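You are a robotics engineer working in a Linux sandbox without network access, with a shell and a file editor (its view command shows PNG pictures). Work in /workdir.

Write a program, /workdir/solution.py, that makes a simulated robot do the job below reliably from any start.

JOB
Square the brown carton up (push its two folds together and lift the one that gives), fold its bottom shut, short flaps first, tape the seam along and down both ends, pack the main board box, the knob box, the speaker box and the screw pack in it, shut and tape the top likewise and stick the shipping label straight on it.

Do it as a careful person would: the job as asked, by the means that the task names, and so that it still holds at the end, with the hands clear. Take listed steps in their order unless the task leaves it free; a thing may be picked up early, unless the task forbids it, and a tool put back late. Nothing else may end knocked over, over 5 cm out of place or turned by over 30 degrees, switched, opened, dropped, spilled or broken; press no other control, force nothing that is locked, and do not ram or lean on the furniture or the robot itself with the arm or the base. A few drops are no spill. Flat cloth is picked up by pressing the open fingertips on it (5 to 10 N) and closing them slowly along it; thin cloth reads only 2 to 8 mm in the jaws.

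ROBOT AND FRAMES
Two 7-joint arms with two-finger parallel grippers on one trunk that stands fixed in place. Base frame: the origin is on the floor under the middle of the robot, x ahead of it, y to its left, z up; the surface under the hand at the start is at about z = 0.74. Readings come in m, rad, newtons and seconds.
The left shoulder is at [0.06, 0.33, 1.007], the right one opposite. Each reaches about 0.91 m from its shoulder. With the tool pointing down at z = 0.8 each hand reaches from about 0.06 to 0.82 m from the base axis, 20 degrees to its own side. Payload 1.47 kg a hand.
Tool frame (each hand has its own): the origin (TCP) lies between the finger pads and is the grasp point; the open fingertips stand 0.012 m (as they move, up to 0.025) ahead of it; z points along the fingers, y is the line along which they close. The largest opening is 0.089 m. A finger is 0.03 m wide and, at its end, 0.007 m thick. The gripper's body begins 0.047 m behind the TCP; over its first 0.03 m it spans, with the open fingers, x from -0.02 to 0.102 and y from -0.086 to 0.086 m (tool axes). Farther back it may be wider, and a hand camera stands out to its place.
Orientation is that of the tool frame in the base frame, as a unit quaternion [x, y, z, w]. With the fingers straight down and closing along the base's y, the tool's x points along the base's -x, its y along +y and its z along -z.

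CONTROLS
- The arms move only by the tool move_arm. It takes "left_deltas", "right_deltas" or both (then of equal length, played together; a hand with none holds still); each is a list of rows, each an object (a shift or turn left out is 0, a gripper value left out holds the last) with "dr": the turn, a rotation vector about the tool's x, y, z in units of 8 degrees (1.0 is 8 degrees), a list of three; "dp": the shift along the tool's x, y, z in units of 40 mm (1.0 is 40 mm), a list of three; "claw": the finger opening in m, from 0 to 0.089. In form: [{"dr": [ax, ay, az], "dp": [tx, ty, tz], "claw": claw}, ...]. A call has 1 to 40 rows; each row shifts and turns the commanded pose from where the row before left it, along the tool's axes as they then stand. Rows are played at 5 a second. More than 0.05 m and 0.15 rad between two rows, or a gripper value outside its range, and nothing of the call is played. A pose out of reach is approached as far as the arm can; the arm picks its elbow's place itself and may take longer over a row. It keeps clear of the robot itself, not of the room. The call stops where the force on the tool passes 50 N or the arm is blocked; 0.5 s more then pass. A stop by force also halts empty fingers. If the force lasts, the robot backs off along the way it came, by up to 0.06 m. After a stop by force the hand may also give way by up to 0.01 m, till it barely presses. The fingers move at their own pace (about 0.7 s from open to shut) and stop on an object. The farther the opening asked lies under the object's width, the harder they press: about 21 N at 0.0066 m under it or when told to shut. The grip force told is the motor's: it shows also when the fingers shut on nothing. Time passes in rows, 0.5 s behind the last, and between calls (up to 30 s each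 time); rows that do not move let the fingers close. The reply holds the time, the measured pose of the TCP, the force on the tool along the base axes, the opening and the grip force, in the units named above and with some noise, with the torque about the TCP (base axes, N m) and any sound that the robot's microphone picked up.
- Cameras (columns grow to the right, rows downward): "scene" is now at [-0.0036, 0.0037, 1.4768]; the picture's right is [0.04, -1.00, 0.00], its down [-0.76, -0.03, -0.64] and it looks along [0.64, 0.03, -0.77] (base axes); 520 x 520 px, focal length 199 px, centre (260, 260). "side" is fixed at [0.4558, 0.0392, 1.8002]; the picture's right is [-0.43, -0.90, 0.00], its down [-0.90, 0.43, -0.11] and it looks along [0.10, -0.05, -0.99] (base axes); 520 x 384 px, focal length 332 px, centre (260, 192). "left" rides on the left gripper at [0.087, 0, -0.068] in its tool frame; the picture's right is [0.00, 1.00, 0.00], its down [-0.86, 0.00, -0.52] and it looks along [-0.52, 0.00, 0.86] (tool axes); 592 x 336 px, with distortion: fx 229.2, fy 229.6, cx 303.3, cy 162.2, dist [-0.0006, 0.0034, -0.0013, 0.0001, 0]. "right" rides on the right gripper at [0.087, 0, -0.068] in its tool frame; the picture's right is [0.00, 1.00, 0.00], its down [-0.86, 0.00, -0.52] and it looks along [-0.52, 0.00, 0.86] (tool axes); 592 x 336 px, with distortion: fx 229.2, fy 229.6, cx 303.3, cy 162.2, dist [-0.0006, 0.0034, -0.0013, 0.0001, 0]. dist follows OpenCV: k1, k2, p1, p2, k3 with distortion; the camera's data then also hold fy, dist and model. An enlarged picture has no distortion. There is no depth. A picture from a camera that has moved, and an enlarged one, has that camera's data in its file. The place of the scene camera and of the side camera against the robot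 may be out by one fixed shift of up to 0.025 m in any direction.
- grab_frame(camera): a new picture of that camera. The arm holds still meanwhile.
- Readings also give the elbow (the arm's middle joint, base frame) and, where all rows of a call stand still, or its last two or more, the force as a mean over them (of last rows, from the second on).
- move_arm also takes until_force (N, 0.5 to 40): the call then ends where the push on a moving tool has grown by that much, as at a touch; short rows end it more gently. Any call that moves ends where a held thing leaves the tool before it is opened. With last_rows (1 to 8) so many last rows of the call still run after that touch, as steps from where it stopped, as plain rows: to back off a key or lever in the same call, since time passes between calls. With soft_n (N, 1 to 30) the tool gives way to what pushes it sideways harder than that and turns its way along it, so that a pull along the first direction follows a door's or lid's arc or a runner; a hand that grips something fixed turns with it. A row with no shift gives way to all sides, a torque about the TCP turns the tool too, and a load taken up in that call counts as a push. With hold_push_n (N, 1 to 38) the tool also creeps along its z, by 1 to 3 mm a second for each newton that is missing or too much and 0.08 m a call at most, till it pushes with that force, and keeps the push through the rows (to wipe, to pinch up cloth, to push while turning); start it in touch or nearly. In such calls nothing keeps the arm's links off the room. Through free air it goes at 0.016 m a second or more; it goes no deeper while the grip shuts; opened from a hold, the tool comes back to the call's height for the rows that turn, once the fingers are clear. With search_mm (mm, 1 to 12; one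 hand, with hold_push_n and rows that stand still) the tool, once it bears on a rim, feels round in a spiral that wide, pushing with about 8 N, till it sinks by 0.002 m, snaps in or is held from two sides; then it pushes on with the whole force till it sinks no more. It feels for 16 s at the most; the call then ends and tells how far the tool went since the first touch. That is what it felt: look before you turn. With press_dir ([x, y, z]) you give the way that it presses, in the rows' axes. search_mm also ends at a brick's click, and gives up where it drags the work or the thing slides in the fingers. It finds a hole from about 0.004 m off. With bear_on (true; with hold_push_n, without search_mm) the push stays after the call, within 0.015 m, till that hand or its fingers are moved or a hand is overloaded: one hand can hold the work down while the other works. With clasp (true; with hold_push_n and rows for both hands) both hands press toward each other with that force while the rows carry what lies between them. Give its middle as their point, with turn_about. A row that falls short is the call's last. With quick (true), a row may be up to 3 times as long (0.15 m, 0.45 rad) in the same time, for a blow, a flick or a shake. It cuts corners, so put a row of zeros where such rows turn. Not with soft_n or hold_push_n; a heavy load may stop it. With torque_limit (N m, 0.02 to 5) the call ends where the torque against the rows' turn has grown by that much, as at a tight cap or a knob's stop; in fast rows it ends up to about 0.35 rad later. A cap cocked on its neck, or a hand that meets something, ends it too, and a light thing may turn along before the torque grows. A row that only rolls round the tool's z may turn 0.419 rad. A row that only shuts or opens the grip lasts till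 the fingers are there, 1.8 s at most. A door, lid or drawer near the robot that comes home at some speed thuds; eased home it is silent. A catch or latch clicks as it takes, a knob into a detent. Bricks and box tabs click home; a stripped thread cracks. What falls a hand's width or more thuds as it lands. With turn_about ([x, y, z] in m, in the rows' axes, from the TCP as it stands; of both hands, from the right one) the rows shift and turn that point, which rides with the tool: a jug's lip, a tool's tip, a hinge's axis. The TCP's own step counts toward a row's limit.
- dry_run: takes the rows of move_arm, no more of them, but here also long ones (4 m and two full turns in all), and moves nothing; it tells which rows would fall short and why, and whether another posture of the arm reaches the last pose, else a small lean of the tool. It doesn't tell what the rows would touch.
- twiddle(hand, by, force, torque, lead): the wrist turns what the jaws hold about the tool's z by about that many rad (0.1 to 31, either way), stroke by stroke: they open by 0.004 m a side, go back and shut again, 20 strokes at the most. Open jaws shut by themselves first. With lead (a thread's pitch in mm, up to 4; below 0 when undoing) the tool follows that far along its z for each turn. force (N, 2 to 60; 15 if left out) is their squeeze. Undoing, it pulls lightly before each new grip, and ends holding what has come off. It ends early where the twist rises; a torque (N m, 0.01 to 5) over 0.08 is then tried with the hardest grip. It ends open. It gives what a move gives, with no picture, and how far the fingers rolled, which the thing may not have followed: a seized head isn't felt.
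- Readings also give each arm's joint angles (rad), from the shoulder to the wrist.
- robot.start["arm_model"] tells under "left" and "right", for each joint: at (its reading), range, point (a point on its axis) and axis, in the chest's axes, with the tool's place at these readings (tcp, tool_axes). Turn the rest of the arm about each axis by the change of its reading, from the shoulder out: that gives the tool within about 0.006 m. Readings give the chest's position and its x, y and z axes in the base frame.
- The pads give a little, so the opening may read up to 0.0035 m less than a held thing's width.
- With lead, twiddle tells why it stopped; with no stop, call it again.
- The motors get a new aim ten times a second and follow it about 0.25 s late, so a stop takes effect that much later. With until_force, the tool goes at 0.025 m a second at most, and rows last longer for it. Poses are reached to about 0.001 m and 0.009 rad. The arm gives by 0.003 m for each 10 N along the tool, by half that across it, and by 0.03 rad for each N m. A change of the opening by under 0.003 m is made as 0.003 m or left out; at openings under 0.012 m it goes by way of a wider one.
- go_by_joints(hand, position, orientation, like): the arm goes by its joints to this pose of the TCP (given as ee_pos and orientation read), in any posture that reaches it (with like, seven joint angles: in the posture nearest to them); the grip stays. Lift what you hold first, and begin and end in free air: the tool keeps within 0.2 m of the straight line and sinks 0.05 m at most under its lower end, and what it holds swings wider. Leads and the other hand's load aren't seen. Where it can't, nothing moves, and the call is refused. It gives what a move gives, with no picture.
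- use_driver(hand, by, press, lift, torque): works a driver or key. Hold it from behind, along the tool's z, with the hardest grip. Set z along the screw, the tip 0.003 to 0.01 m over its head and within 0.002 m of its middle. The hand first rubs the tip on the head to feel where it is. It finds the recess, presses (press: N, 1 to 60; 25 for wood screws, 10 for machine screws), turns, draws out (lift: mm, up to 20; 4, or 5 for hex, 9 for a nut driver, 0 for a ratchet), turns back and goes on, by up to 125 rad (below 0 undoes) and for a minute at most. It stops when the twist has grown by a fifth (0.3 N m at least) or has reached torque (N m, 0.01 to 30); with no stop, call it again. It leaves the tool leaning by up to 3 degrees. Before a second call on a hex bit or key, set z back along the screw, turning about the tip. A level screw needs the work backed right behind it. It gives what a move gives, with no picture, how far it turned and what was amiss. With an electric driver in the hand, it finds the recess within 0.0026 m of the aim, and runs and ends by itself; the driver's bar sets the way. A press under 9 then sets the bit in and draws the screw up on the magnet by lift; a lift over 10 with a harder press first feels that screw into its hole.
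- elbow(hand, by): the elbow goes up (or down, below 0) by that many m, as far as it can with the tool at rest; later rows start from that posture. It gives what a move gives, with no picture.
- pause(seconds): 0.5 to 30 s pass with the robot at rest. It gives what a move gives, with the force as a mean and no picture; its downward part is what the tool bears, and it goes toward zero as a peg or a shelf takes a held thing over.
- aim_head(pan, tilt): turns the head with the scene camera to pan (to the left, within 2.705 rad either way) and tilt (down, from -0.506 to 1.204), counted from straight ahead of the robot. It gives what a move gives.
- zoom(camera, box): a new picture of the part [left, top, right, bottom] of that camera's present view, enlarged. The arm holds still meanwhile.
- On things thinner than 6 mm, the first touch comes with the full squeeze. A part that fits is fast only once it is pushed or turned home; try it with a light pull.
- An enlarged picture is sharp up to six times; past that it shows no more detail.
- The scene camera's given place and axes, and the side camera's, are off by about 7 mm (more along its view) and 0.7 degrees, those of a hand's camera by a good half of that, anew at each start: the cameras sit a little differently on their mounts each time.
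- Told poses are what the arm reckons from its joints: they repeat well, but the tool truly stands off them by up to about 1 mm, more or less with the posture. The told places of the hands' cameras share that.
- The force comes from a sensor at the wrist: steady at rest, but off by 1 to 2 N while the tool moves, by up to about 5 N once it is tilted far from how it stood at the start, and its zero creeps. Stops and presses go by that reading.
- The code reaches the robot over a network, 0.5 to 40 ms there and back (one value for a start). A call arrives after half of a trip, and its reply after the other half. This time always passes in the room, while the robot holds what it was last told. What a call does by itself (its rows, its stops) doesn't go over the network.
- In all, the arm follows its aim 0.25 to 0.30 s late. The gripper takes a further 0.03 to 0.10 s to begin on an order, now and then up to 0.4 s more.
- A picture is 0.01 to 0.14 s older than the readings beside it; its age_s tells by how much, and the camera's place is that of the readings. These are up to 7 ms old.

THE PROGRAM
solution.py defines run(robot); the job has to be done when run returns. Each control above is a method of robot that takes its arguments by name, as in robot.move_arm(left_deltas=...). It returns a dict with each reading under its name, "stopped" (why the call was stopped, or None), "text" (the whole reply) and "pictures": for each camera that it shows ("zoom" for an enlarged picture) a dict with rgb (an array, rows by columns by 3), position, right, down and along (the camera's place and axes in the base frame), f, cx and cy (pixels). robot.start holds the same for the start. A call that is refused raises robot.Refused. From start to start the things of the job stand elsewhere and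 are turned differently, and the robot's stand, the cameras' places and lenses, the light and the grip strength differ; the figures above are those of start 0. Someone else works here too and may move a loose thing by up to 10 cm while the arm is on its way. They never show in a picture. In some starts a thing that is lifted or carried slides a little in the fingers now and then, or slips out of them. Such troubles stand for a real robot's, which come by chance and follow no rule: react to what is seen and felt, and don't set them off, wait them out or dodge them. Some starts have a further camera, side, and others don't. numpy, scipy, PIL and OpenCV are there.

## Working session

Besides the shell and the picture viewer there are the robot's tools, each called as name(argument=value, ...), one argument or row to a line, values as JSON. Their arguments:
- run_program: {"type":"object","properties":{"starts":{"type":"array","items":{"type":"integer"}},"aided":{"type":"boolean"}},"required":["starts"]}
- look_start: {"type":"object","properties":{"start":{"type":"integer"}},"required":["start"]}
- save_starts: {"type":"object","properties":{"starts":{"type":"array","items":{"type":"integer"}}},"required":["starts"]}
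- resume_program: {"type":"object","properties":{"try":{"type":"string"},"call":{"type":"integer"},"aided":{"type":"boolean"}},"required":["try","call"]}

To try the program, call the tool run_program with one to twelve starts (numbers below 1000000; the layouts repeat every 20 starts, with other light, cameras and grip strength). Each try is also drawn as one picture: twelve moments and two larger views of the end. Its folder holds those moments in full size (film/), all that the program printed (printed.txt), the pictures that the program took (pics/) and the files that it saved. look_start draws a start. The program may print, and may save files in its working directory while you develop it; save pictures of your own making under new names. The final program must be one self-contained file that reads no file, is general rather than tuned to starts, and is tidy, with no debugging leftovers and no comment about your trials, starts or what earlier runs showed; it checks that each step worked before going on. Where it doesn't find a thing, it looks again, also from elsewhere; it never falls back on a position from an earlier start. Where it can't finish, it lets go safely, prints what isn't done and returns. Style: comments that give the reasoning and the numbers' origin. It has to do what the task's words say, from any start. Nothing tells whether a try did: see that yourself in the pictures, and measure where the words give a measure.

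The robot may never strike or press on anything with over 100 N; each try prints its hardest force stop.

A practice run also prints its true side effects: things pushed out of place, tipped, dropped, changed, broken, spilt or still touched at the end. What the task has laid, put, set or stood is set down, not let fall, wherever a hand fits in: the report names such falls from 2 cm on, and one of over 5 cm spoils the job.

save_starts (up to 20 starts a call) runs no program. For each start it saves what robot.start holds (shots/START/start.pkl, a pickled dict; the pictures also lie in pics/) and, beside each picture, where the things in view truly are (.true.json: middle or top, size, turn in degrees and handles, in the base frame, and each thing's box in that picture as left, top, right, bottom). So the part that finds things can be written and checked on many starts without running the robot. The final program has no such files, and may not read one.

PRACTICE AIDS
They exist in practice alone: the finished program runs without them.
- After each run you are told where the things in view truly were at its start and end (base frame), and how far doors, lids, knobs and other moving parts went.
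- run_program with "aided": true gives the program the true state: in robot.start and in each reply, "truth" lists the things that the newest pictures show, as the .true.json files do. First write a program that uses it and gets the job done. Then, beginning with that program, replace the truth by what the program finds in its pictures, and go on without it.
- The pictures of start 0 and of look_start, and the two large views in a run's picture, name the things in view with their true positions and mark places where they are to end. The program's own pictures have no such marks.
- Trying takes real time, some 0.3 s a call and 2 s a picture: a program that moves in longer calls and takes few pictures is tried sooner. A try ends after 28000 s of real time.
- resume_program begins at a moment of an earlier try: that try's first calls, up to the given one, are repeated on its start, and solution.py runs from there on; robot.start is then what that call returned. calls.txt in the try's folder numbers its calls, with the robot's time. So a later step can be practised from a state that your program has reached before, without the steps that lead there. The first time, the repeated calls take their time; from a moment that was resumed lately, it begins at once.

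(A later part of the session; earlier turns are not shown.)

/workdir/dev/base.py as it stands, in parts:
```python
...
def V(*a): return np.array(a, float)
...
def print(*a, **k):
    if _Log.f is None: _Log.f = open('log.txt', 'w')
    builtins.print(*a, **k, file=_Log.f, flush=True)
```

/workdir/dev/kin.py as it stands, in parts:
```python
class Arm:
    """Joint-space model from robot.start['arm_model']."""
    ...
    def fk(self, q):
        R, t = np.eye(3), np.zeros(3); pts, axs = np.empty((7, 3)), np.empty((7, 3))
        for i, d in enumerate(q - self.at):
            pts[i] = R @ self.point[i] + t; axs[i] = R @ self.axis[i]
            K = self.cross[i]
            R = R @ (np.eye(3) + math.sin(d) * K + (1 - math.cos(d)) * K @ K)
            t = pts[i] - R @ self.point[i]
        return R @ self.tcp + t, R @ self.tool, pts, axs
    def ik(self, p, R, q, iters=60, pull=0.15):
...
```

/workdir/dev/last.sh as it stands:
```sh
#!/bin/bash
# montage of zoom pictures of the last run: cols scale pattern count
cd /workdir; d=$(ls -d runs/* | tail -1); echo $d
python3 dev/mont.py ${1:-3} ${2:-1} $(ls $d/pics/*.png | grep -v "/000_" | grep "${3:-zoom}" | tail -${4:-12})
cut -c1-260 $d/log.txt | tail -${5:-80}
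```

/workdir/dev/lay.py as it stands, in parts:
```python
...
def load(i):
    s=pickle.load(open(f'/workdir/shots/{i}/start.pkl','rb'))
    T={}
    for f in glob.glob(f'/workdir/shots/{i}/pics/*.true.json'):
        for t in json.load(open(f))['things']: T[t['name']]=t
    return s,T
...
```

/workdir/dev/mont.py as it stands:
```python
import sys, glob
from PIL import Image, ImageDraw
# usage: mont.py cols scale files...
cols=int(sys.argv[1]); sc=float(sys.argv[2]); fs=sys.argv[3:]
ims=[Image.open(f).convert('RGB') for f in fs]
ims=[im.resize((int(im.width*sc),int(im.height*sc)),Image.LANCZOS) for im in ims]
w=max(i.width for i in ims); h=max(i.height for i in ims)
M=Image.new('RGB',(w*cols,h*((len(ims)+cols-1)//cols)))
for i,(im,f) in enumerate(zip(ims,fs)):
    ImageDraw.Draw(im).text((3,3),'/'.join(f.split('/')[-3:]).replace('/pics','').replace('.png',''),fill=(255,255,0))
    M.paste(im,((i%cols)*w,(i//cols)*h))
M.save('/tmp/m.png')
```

```bash
cd /workdir/dev; ./last.sh 4 0.8 "" 12 100 | cut -c1-190
```

```text
runs/016_start10
 t=179.5 l [0.3485, -0.0332, 0.8794] F[-0.2, -0.4, -0.5] w0.0596 r [0.5518, -0.3056, 0.8785] F[-0.2, 0.0, -0.1] w0.0596
   J [-0.721, 1.7, 1.747, 2.637, 1.079, -0.859, 1.499] [-0.185, 1.311, 0.269, 0.422, 0.199, 2.393, 1.365]
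   STATE  ([0.375, -0.227, 0.879], -52.0, 90) bbf=0.1 btf=0.7 bw=91.3 lbf=0.0 ltf=0.0 lw=88.7 rbf=-0.0 rtf=0.0 rw=88.7
[ 0.448 -0.17   0.927] [-0.6157  0.788   0.    ] [ 0.788   0.6157 -0.    ]
   STATE  ([0.375, -0.227, 0.879], -52.0, 90) bbf=0.1 bw=91.3 fbf=0.0 lbf=0.0 ltf=0.0 lw=88.7 rbf=-0.0 rtf=0.0 rw=88.7
   posture left [ 0.3861 -0.5448  0.0257  2.2181  0.0135  1.4681  0.4068] 2.1828600801912439e-16
   J [0.37, -0.546, 0.04, 2.218, 0.019, 1.466, 0.4] [-0.188, 0.007, 0.084, 1.737, 0.063, 1.461, 0.794]
   J [0.368, -0.546, 0.04, 2.218, 0.019, 1.468, 0.401] [-0.042, -0.525, 0.271, 2.22, 0.138, 1.431, 1.086]
   STATE  ([0.447, -0.317, 0.879], -45.0, 90) bbf=0.1 bw=91.5 fbf=0.0 ftf=0.8 lbf=1.5 ltf=0.0 lw=88.5 rbf=-0.0 rw=88.5
pinched t=194.6 l [0.35, 0.1996, 1.0805] F[-0.2, -0.4, 0.2] w0.0596 r [0.3765, -0.226, 1.0094] F[-1.4, -0.4, 5.7] w0.0331
   STATE  ([0.45, -0.313, 0.879], -46.0, 90) bbf=0.1 bw=92.4 fbf=0.4 ftf=-1.8 lbf=0.2 ltf=0.0 lw=87.6 rbf=-0.0 rw=87.6
turned t=199.9 l [0.3501, 0.1996, 1.0805] F[-0.1, -0.1, 0.2] w0.0596 r [0.5165, -0.2497, 1.0096] F[-1.0, -0.8, 2.7] w0.0331
   STATE  ([0.606, -0.323, 0.879], -43.0, 90) bbf=0.1 bw=66.4 fbf=0.9 ftf=-1.7 lbf=0.2 ltf=0.0 lw=113.6 rbf=-0.0 rw=113.6
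   STATE  ([0.573, -0.31, 0.879], -42.0, 90) bbf=0.1 bw=78.6 fbf=1.4 ftf=-1.0 lbf=0.2 ltf=0.0 lw=101.4 rbf=-0.0 rw=101.4
[ 0.634 -0.242  0.927] [-0.7431  0.6691  0.    ] [ 0.6691  0.7431 -0.    ]
   J [0.546, 0.154, 0.274, 1.81, -0.148, 0.583, 0.169] [-0.093, 0.955, 0.648, 0.368, -0.679, 1.761, 0.841]
short 45 t=210.4 l [0.5696, -0.1841, 0.9964] F[-2.6, 1.4, 1.6] w0.0000 r [0.6939, -0.2965, 1.0086] F[3.1, -3.0, 2.9] w0.0000
   STATE  ([0.545, -0.292, 0.879], -41.0, 90) bbf=-0.5 bw=92.6 fbf=-0.1 lbf=55.9 ltf=0.0 lw=87.4 rbf=19.1 rtf=1.5 rw=87.4
short 90 t=213.2 l [0.5864, -0.1986, 0.9592] F[-0.8, 0.6, 2.7] w0.0000 r [0.675, -0.2771, 0.9594] F[-0.9, 0.4, 4.2] w0.0000
   STATE  ([0.545, -0.294, 0.879], -41.0, 90) bbf=-0.5 bw=92.2 fbf=-1.5 lbf=86.2 ltf=0.0 lw=87.8 rbf=75.4 rtf=1.5 rw=87.8
short 125 t=215.9 l [0.5842, -0.1973, 0.9238] F[0.6, -1.5, 1.4] w0.0000 r [0.6787, -0.2788, 0.9317] F[-1.9, 2.0, 7.5] w0.0000
   STATE  ([0.546, -0.294, 0.879], -40.0, 90) bbf=-0.5 bw=92.1 fbf=-1.5 lbf=110.2 ltf=0.0 lw=87.9 rbf=138.9 rtf=1.5 rw=87.9
   J [0.648, 0.637, 0.173, 1.538, -0.319, 0.38, 0.281] [-0.414, 0.805, 0.768, 1.157, -0.382, 1.464, 0.993]
short 60 t=227.6 l [0.5789, -0.1922, 0.9816] F[-0.4, -0.3, 0.0] w0.0000 r [0.684, -0.2866, 0.9911] F[-0.3, -0.2, -0.5] w0.0000
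   STATE  ([0.547, -0.296, 0.879], -40.0, 90) bbf=-0.5 bw=91.7 fbf=-1.5 lbf=69.0 ltf=0.0 lw=88.3 rbf=85.0 rtf=1.5 rw=88.3
   !! ['right hand out of reach, approached as far as the arm can: row 3 (row 3: the arm is stretched; short by 0.011 m and 0.0 rad)']
   J [0.597, 0.572, 0.0, 1.091, 0.063, 1.042, 1.414] [-0.775, 0.384, 1.072, 1.581, -0.204, 1.157, -0.55]
hold t=235.6 l [0.6529, -0.0866, 1.0192] F[-0.2, -0.5, -0.2] w0.0000 r [0.6413, -0.2346, 0.9433] F[0.3, -0.2, 0.6] w0.0851
   STATE  ([0.547, -0.296, 0.879], -40.0, 90) bbf=-0.5 btf=1.8 bw=91.8 fbf=-1.5 lbf=65.6 lw=88.2 rbf=88.1 rtf=1.4 rw=88.2
long 10 t=237.9 l [0.6303, -0.1108, 1.0263] F[0.0, 0.3, -0.1] w0.0000 r [0.6413, -0.2346, 0.9434] F[-0.3, -0.3, 0.5] w0.0851
   STATE  ([0.546, -0.299, 0.879], -39.0, 90) bbf=1.4 btf=1.2 bw=92.1 fbf=-1.4 lbf=65.6 lw=87.9 rbf=88.2 rtf=1.4 rw=87.9
long 30 t=240.1 l [0.6132, -0.13, 1.0188] F[0.0, -0.3, 0.0] w0.0000 r [0.6413, -0.2345, 0.9434] F[-0.2, -0.2, 0.3] w0.0851
   STATE  ([0.545, -0.324, 0.879], -32.0, 90) bbf=1.7 btf=0.9 bw=92.1 fbf=-1.4 lbf=65.4 lw=87.9 rbf=88.2 rtf=1.4 rw=87.9
long 45 t=242.2 l [0.603, -0.1422, 1.0069] F[-0.2, -0.3, 0.1] w0.0000 r [0.6413, -0.2346, 0.9434] F[-0.2, -0.2, 0.7] w0.0851
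   STATE  ([0.546, -0.34, 0.879], -27.0, 90) bbf=1.9 btf=0.7 bw=92.1 fbf=-1.4 ftf=0.8 lbf=65.4 lw=87.9 rbf=88.2 rtf=1.4 rw=87.9
long 60 t=244.4 l [0.5926, -0.1535, 0.9939] F[-0.1, -0.5, 0.0] w0.0000 r [0.6412, -0.2345, 0.9434] F[-0.5, 0.0, 0.4] w0.0851
   STATE  ([0.549, -0.356, 0.879], -23.0, 90) bbf=1.6 btf=0.5 bw=92.1 fbf=-1.4 lbf=65.3 lw=87.9 rbf=88.2 rtf=1.4 rw=87.9
   STATE  ([0.549, -0.356, 0.879], -23.0, 90) bbf=1.5 btf=0.5 bw=92.1 fbf=-1.4 lbf=65.3 ltf=0.0 lw=87.9 rbf=88.2 rw=87.9
long 88 t=249.1 l [0.5832, -0.1649, 0.9606] F[0.1, 0.6, 4.4] w0.0000 r [0.6279, -0.249, 1.0757] F[0.0, -0.1, -0.3] w0.0851
   STATE  ([0.546, -0.369, 0.879], -21.0, 90) bbf=1.5 btf=-0.3 bw=92.1 fbf=-1.4 lbf=65.2 ltf=0.0 lw=87.9 rbf=88.2 rw=87.9
   !! ['stopped in row 8 (left hand): the force on the tool changed by as much as was asked']
pin t=251.4 l [0.5828, -0.1645, 0.9506] F[0.4, -0.4, 1.8] w0.0000 r [0.628, -0.249, 1.0757] F[-0.2, -0.1, -0.3] w0.0851
   STATE  ([0.545, -0.371, 0.879], -21.0, 90) bbf=1.7 btf=-1.2 bw=92.1 fbf=-1.4 lbf=65.2 ltf=0.0 lw=87.9 rbf=85.5 rw=87.9
long r 30 t=256.8 l [0.5826, -0.164, 0.9507] F[0.5, -0.3, 2.9] w0.0000 r [0.5911, -0.3052, 1.0156] F[-0.2, 0.0, -0.2] w0.0000
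   STATE  ([0.546, -0.372, 0.879], -21.0, 90) bbf=1.6 btf=-1.0 bw=92.1 fbf=-1.4 lbf=65.2 ltf=0.0 lw=87.9 rbf=85.0 rw=87.9
long r 60 t=259.3 l [0.5825, -0.164, 0.9506] F[0.5, -0.3, 2.7] w0.0000 r [0.6133, -0.2808, 0.9865] F[-0.3, -0.2, -0.3] w0.0000
   STATE  ([0.546, -0.372, 0.879], -21.0, 90) bbf=1.6 btf=-1.0 bw=92.1 fbf=-1.4 lbf=65.2 ltf=0.0 lw=87.9 rbf=85.0 rw=87.9
long r 88 t=261.3 l [0.5825, -0.164, 0.9506] F[0.5, -0.3, 2.9] w0.0000 r [0.62, -0.2717, 0.9595] F[0.1, 0.0, 0.0] w0.0000
   STATE  ([0.546, -0.372, 0.879], -21.0, 90) bbf=1.6 btf=-1.0 bw=92.0 fbf=-1.4 lbf=65.2 lw=88.0 rbf=86.2 rtf=1.4 rw=88.0
pin t=263.4 l [0.5826, -0.1641, 0.9506] F[0.6, -0.3, 2.9] w0.0000 r [0.6208, -0.2727, 0.9443] F[0.3, -0.1, 0.5] w0.0000
   STATE  ([0.546, -0.372, 0.879], -21.0, 90) bbf=1.6 btf=-1.0 bw=92.0 fbf=-1.4 lbf=65.2 lw=88.0 rbf=96.1 rtf=1.4 rw=88.0
slid t=265.8 l [0.5672, -0.1812, 0.9554] F[-0.6, 0.6, -0.1] w0.0000 r [0.6207, -0.2727, 0.9446] F[-0.2, -0.3, 0.8] w0.0000
   STATE  ([0.55, -0.389, 0.879], -15.0, 90) bbf=2.7 btf=-1.0 bw=92.2 fbf=-1.3 lbf=65.2 lw=87.8 rbf=96.0 rtf=1.3 rw=87.8
pin t=267.7 l [0.5676, -0.1824, 0.9505] F[-2.5, 2.2, 9.1] w0.0000 r [0.6205, -0.2725, 0.9447] F[-0.3, -0.2, 0.3] w0.0000
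   STATE  ([0.55, -0.39, 0.879], -15.0, 90) bbf=2.5 btf=-1.6 bw=92.2 fbf=-1.3 lbf=65.2 lw=87.8 rbf=96.0 rtf=1.3 rw=87.8
right off t=269.0 l [0.5676, -0.1828, 0.9503] F[-1.6, 1.3, 8.9] w0.0000 r [0.6191, -0.272, 1.0643] F[-0.4, 0.1, 0.0] w0.0000
   STATE  ([0.55, -0.391, 0.879], -15.0, 90) bbf=2.3 btf=-1.9 bw=92.2 fbf=-1.3 lbf=65.2 ltf=0.0 lw=87.8 rbf=96.0 rw=87.8
   J [0.803, 0.585, -0.012, 1.443, -0.017, 0.668, 1.646] [-1.192, 0.124, 1.244, 1.836, 0.23, 0.963, -0.904]
at gun t=275.4 l [0.5675, -0.1814, 0.9415] F[-0.1, -0.6, -0.1] w0.0000 r [0.5434, -0.5814, 0.7885] F[4.2, -2.4, 14.2] w0.0576
gripped t=281.5 l [0.5674, -0.1814, 0.9415] F[-0.1, -0.6, -0.1] w0.0000 r [0.5428, -0.5815, 0.7874] F[3.9, -2.6, 13.4] w0.0583
   !! ['stopped in row 3 (right hand): the held thing left the tool; the commanded pose is now the measured one']
lifted t=282.7 l [0.5676, -0.1816, 0.9413] F[-0.3, -0.4, 0.0] w0.0000 r [0.5371, -0.5775, 0.8105] F[-0.2, 0.4, 0.2] w0.0000
[0.0, 0.01, -0.01] 18.4
{'name': 'blue tape gun', 'centre': [0.584, -0.572, 0.769], 'size': [0.307, 0.125, 0.058], 'yaw': -11.0, 'tilt': 0, 'foot_top_z': [0.74, 0.798], 'handles': [[0.489, -0.571, 0.769]]}
```

View /tmp/m.png

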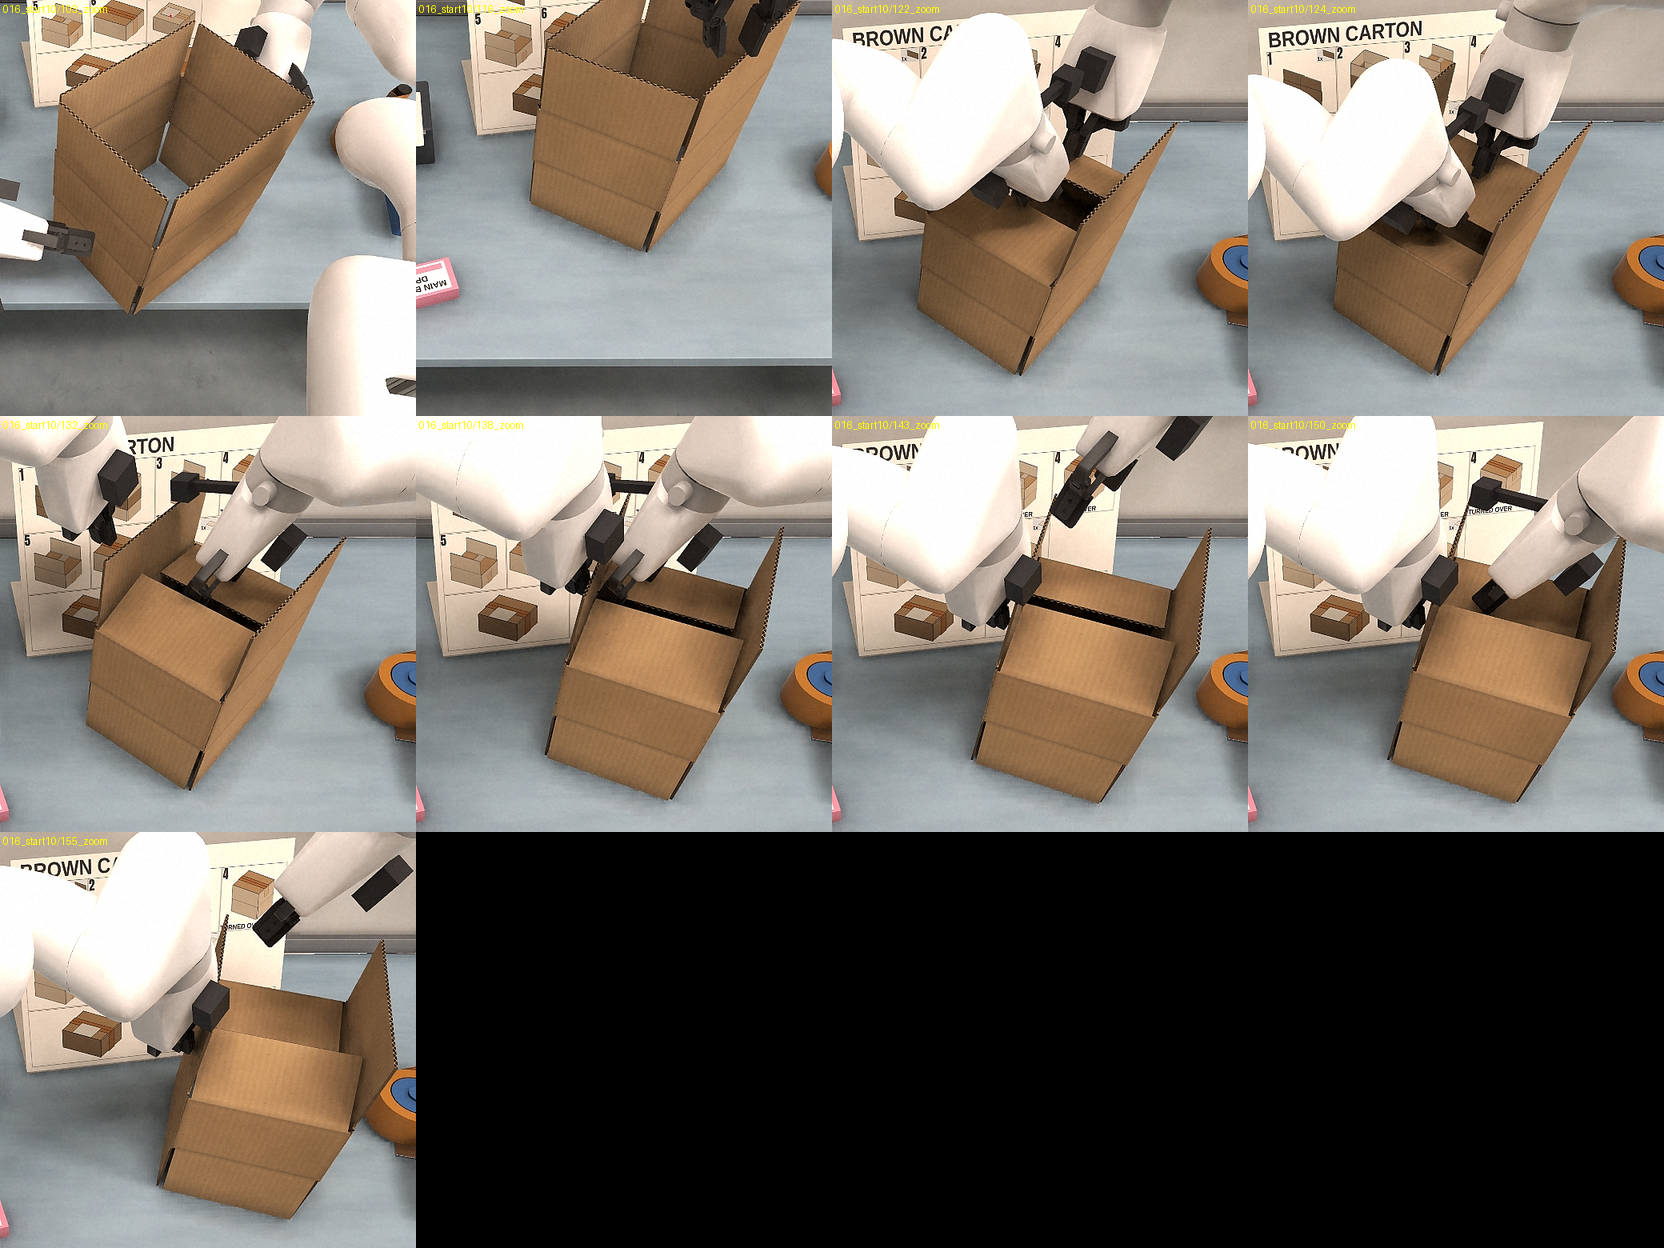

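```bash
cd /workdir/dev; cat > t5.py <<'EOF'
exec(open('/workdir/dev/base.py').read()); del print
exec(open('/workdir/dev/kin.py').read())
import pickle,glob
s=pickle.load(open('/workdir/shots/0/start.pkl','rb'))
A={h: Arm(s['arm_model'][h], V(0, 0, 1.007)) for h in ('left', 'right')}
D=[]
for f in sorted(glob.glob('/workdir/runs/*/ik.pkl')):
    with open(f,'rb') as fh:
        while True:
            try: D.append(pickle.load(fh))
            except EOFError: break
print(len(D))
def track(a,q,path,W=np.ones(7)):
    q=np.array(q,float)
    p0,R0=a.fk(q)[:2]
    for p,R in path:
        for k in range(4):
            p1,R1,pts,axs=a.fk(q)
            e=np.r_[p-p1,Rot.from_matrix(R@R1.T).as_rotvec()]
            J=np.vstack([np.cross(axs,p1-pts).T,axs.T])
            q=q+W*(J.T@np.linalg.solve(J@(W[:,None]*J.T)+1e-5*np.eye(6),e))*(0.5 if k==0 else 1)
    return q
for h,q0,path,q1 in D:
    q0=np.array(q0); q1=np.array(q1)
    if np.abs(q1-q0).max()<0.25: continue
    q=track(A[h],q0,path)
    print(h[0],len(path),q0.round(2),(q1-q0).round(2),'err',(q1-q).round(2), 'elbow z %.2f %.2f %.2f'%tuple(A[h].fk(x)[2][3][2] for x in (q0,q1,q)))
EOF
python3 t5.py
```

```text
141
l 4 [-0.19  0.78  1.75  1.89  1.87 -1.09  0.98] [-0.37  0.08  0.38  0.05  0.14 -0.19 -0.19] err [-0.    0.    0.    0.   -0.    0.   -0.01] elbow z 1.22 1.22 1.22
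l 4 [-0.19  0.78  1.75  1.89  1.87 -1.09  0.98] [-0.37  0.08  0.39  0.05  0.14 -0.19 -0.19] err [-0.  0.  0.  0. -0.  0. -0.] elbow z 1.22 1.22 1.22
r 5 [ 0.31 -0.85  0.05  2.81  0.34  0.65  1.04] [-0.18 -0.08 -0.36 -0.19 -0.16  0.35 -0.31] err [-0.01  0.    0.01  0.    0.01 -0.   -0.01] elbow z 1.24 1.22 1.22
l 13 [-0.12 -0.08  0.82  2.09  0.08  0.41  1.46] [ 0.38 -0.11 -0.18  0.06  0.14  0.12 -1.61] err [ 0.02  0.   -0.    0.   -0.   -0.01  0.  ] elbow z 1.30 1.30 1.30
l 5 [-0.77  1.69  1.8   2.7   1.14 -0.87  1.51] [ 0.03 -0.14  0.43 -0.1   0.45 -0.1  -0.04] err [-0.   -0.01  0.   -0.    0.01  0.01  0.  ] elbow z 0.98 1.05 1.04
r 5 [-0.18  1.32  0.27  0.4   0.2   2.4   1.37] [-0.1  -0.76 -0.27  0.95 -0.03 -0.13 -0.36] err [ 0.09 -1.06  0.    1.87 -0.69 -0.79 -0.71] elbow z 1.03 1.23 0.94
r 24 [ 0.3  -0.5   0.01  2.39  0.01  1.24  1.22] [ 0.07  0.44 -0.21 -0.42 -0.02 -0.03 -1.21] err [-0.02 -0.    0.02  0.   -0.   -0.01  0.  ] elbow z 1.29 1.30 1.30
l 8 [ 0.38 -0.55  0.04  2.22  0.02  1.47  0.4 ] [ 0.3   0.15 -0.03  0.16  0.13 -0.9  -0.65] err [-0.02  0.    0.02 -0.01  0.    0.01  0.  ] elbow z 1.28 1.30 1.30
r 8 [ 0.37 -0.06 -0.19  1.78 -0.01  1.41  0.01] [ 0.05  0.42 -0.02 -0.49 -0.07 -0.01  1.05] err [-0.01  0.    0.01 -0.   -0.01  0.    0.  ] elbow z 1.30 1.26 1.26
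l 11 [ 0.7  -0.32 -0.01  2.52  0.2   0.35 -0.29] [-0.01  0.28  0.03 -0.26 -0.02 -0.02  0.03] err [-0.01  0.    0.01 -0.   -0.02  0.01  0.02] elbow z 1.30 1.30 1.30
l 3 [ 0.67  0.02  0.04  2.24  0.21  0.28 -0.28] [-0.02 -0.1   0.   -0.15 -0.07  0.26  0.07] err [-0.01 -0.    0.01  0.    0.   -0.   -0.  ] elbow z 1.30 1.30 1.30
r 3 [ 0.44  0.34 -0.2   1.54  0.18  1.33  1.03] [-0.02  0.02  0.   -0.28 -0.01  0.26  0.03] err [-0.   -0.    0.01  0.   -0.   -0.   -0.  ] elbow z 1.27 1.26 1.26
l 12 [ 0.65 -0.09  0.05  2.09  0.14  0.54 -0.21] [-0.18  0.14 -0.08 -0.28  0.06  0.35  1.31] err [-0.01 -0.    0.02  0.    0.   -0.   -0.01] elbow z 1.30 1.30 1.30
r 12 [ 0.42  0.36 -0.2   1.26  0.18  1.6   1.06] [ 0.02 -0.33  0.17  0.58 -0.08 -0.56 -1.43] err [-0.02  0.    0.02 -0.   -0.    0.    0.  ] elbow z 1.26 1.30 1.30
r 4 [ 0.42 -0.05 -0.02  1.89  0.1   1.05 -0.38] [-0.05 -0.48 -0.1   0.5   0.07 -0.14 -0.19] err [-0.    0.    0.    0.02 -0.   -0.01  0.  ] elbow z 1.30 1.29 1.29
r 3 [ 0.46 -0.07 -0.08  2.36  0.32  0.48 -0.64] [-0.03 -0.13  0.01 -0.22 -0.12  0.34  0.13] err [-0.01  0.    0.01  0.01 -0.   -0.01  0.  ] elbow z 1.30 1.30 1.30
r 12 [ 0.42 -0.2  -0.07  2.14  0.2   0.82 -0.51] [-0.5   0.45 -0.39 -0.38 -0.09  0.35  0.16] err [-0.03  0.    0.03  0.01 -0.01 -0.01  0.01] elbow z 1.30 1.28 1.28
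r 4 [-0.07  0.25 -0.46  1.76  0.11  1.17 -0.34] [-0.01  0.2   0.02  0.19  0.14 -0.37 -0.09] err [ 0.03  0.01 -0.03  0.    0.01 -0.   -0.01] elbow z 1.28 1.25 1.25
r 5 [-0.56 -0.09  0.05  2.05  0.    1.19 -0.52] [ 0.05  0.46 -0.01 -0.11 -0.03 -0.36  0.28] err [ 0.01 -0.   -0.01  0.    0.    0.    0.  ] elbow z 1.30 1.26 1.26
r 8 [-0.18  1.31  0.27  0.42  0.2   2.39  1.36] [ 0.03 -1.14 -0.16  1.52 -0.15 -1.3  -0.53] err [-0.02  0.01  0.02 -0.01 -0.    0.01  0.  ] elbow z 1.03 1.29 1.29
l 4 [-0.82  1.68  1.87  2.75  1.21 -0.88  1.52] [ 0.05 -0.12  0.44 -0.13  0.45 -0.12 -0.05] err [-0. -0. -0. -0.  0.  0.  0.] elbow z 0.99 1.05 1.05
r 4 [-0.16  0.17  0.11  1.94  0.05  1.09  0.84] [-0.03 -0.17 -0.03 -0.2   0.01  0.37 -0.04] err [ 0.  0. -0.  0. -0. -0.  0.] elbow z 1.29 1.30 1.30
r 6 [-0.19  0.01  0.08  1.74  0.06  1.46  0.79] [ 0.15 -0.53  0.19  0.48  0.08 -0.03  0.29] err [ 0. -0. -0.  0.  0.  0.  0.] elbow z 1.30 1.29 1.29
r 24 [-0.03 -0.52  0.29  2.38  0.14  1.26  1.08] [ 0.07  0.48 -0.15 -0.41 -0.14 -0.04 -1.08] err [ 0.    0.    0.   -0.01 -0.01  0.    0.  ] elbow z 1.29 1.30 1.30
l 10 [ 0.37 -0.55  0.04  2.22  0.02  1.47  0.4 ] [ 0.18  0.7   0.23 -0.41 -0.17 -0.88 -0.23] err [-0.01  0.    0.01 -0.   -0.    0.01 -0.  ] elbow z 1.28 1.29 1.29
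r 10 [ 0.04 -0.06  0.13  1.79  0.01  1.41 -0.01] [-0.13  1.01  0.51 -1.42 -0.69  0.35  0.85] err [-0.13  0.14  0.69 -0.2  -0.59  0.14  0.1 ] elbow z 1.30 1.14 1.17
r 2 [-0.09  0.96  0.65  0.37 -0.68  1.76  0.84] [-0.25 -0.17  0.07  0.61  0.06 -0.34  0.14] err [-0.49 -0.5  -0.17  1.16  0.43 -0.42  0.29] elbow z 1.14 1.19 1.06
l 11 [ 0.56  0.21  0.25  1.94 -0.22  0.39  0.23] [ 0.05  0.28 -0.03 -0.38 -0.05  0.12  0.01] err [ 0.    0.    0.   -0.01 -0.    0.01 -0.  ] elbow z 1.28 1.24 1.24
l 12 [ 0.61  0.48  0.25  1.35 -0.23  0.72  0.19] [-0.01  0.09 -0.25 -0.26  0.29  0.33  1.22] err [ 0.   -0.01 -0.    0.01 -0.   -0.01 -0.  ] elbow z 1.24 1.22 1.22
r 12 [-0.11  0.89  0.58  0.46 -0.36  1.93  0.91] [-0.66 -0.51  0.49  1.12  0.16 -0.77 -1.46] err [ 0.04 -0.03 -0.06  0.01  0.04 -0.01 -0.03] elbow z 1.16 1.27 1.27
r 7 [-0.77  0.47  1.01  1.82 -0.3   0.87 -0.51] [-0.12 -0.15  0.13 -0.22  0.15  0.32 -0.09] err [-0.01 -0.    0.01  0.   -0.   -0.   -0.  ] elbow z 1.26 1.28 1.28
r 4 [-0.88  0.33  1.14  1.59 -0.15  1.19 -0.6 ] [-0.41 -0.6  -0.17  0.38  0.82  0.03 -0.77] err [ 0.02  0.01 -0.02 -0.   -0.02 -0.01  0.01] elbow z 1.28 1.30 1.30
r 10 [-1.3  -0.04  1.22  2.02  0.49  0.92 -1.18] [ 0.16  0.24 -0.03 -0.01 -0.29 -0.15  0.23] err [ 0.01  0.   -0.01 -0.   -0.    0.    0.  ] elbow z 1.30 1.29 1.29
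r 3 [-1.01  0.3   1.09  2.05  0.08  0.65 -0.87] [-0.18 -0.18  0.15 -0.21  0.16  0.31 -0.03] err [-0.04 -0.01  0.04  0.01  0.   -0.01  0.  ] elbow z 1.28 1.30 1.29
r 9 [-1.19  0.12  1.24  1.84  0.23  0.96 -0.9 ] [-0.01  0.2  -0.41 -0.11 -0.48  0.25  0.82] err [ 0.02  0.   -0.03 -0.    0.01 -0.   -0.01] elbow z 1.30 1.27 1.27
r 4 [-1.21  0.32  0.84  1.72 -0.25  1.21 -0.08] [ 0.07  0.19 -0.11  0.19 -0.19 -0.34  0.12] err [ 0.  0.  0. -0.  0.  0. -0.] elbow z 1.27 1.24 1.24
```

```bash
cd /workdir; ls dev runs
```

```text
dev:
base.py
common.py
e1.py
e10.py
e2.py
e3.py
e4.py
e5.py
e6.py
e7.py
e8.py
e9.py
kin.py
last.sh
lay.py
mk.sh
mont.py
pio.py
t1.py
t2.py
t3.py
t4.py
t5.py

runs:
002_start0
003_start15
004_start15
005_start10
006_start10
007_start5
008_start10
009_start10
010_start10
011_start10
012_start10
013_start10
014_start10
015_start10
016_start10
```

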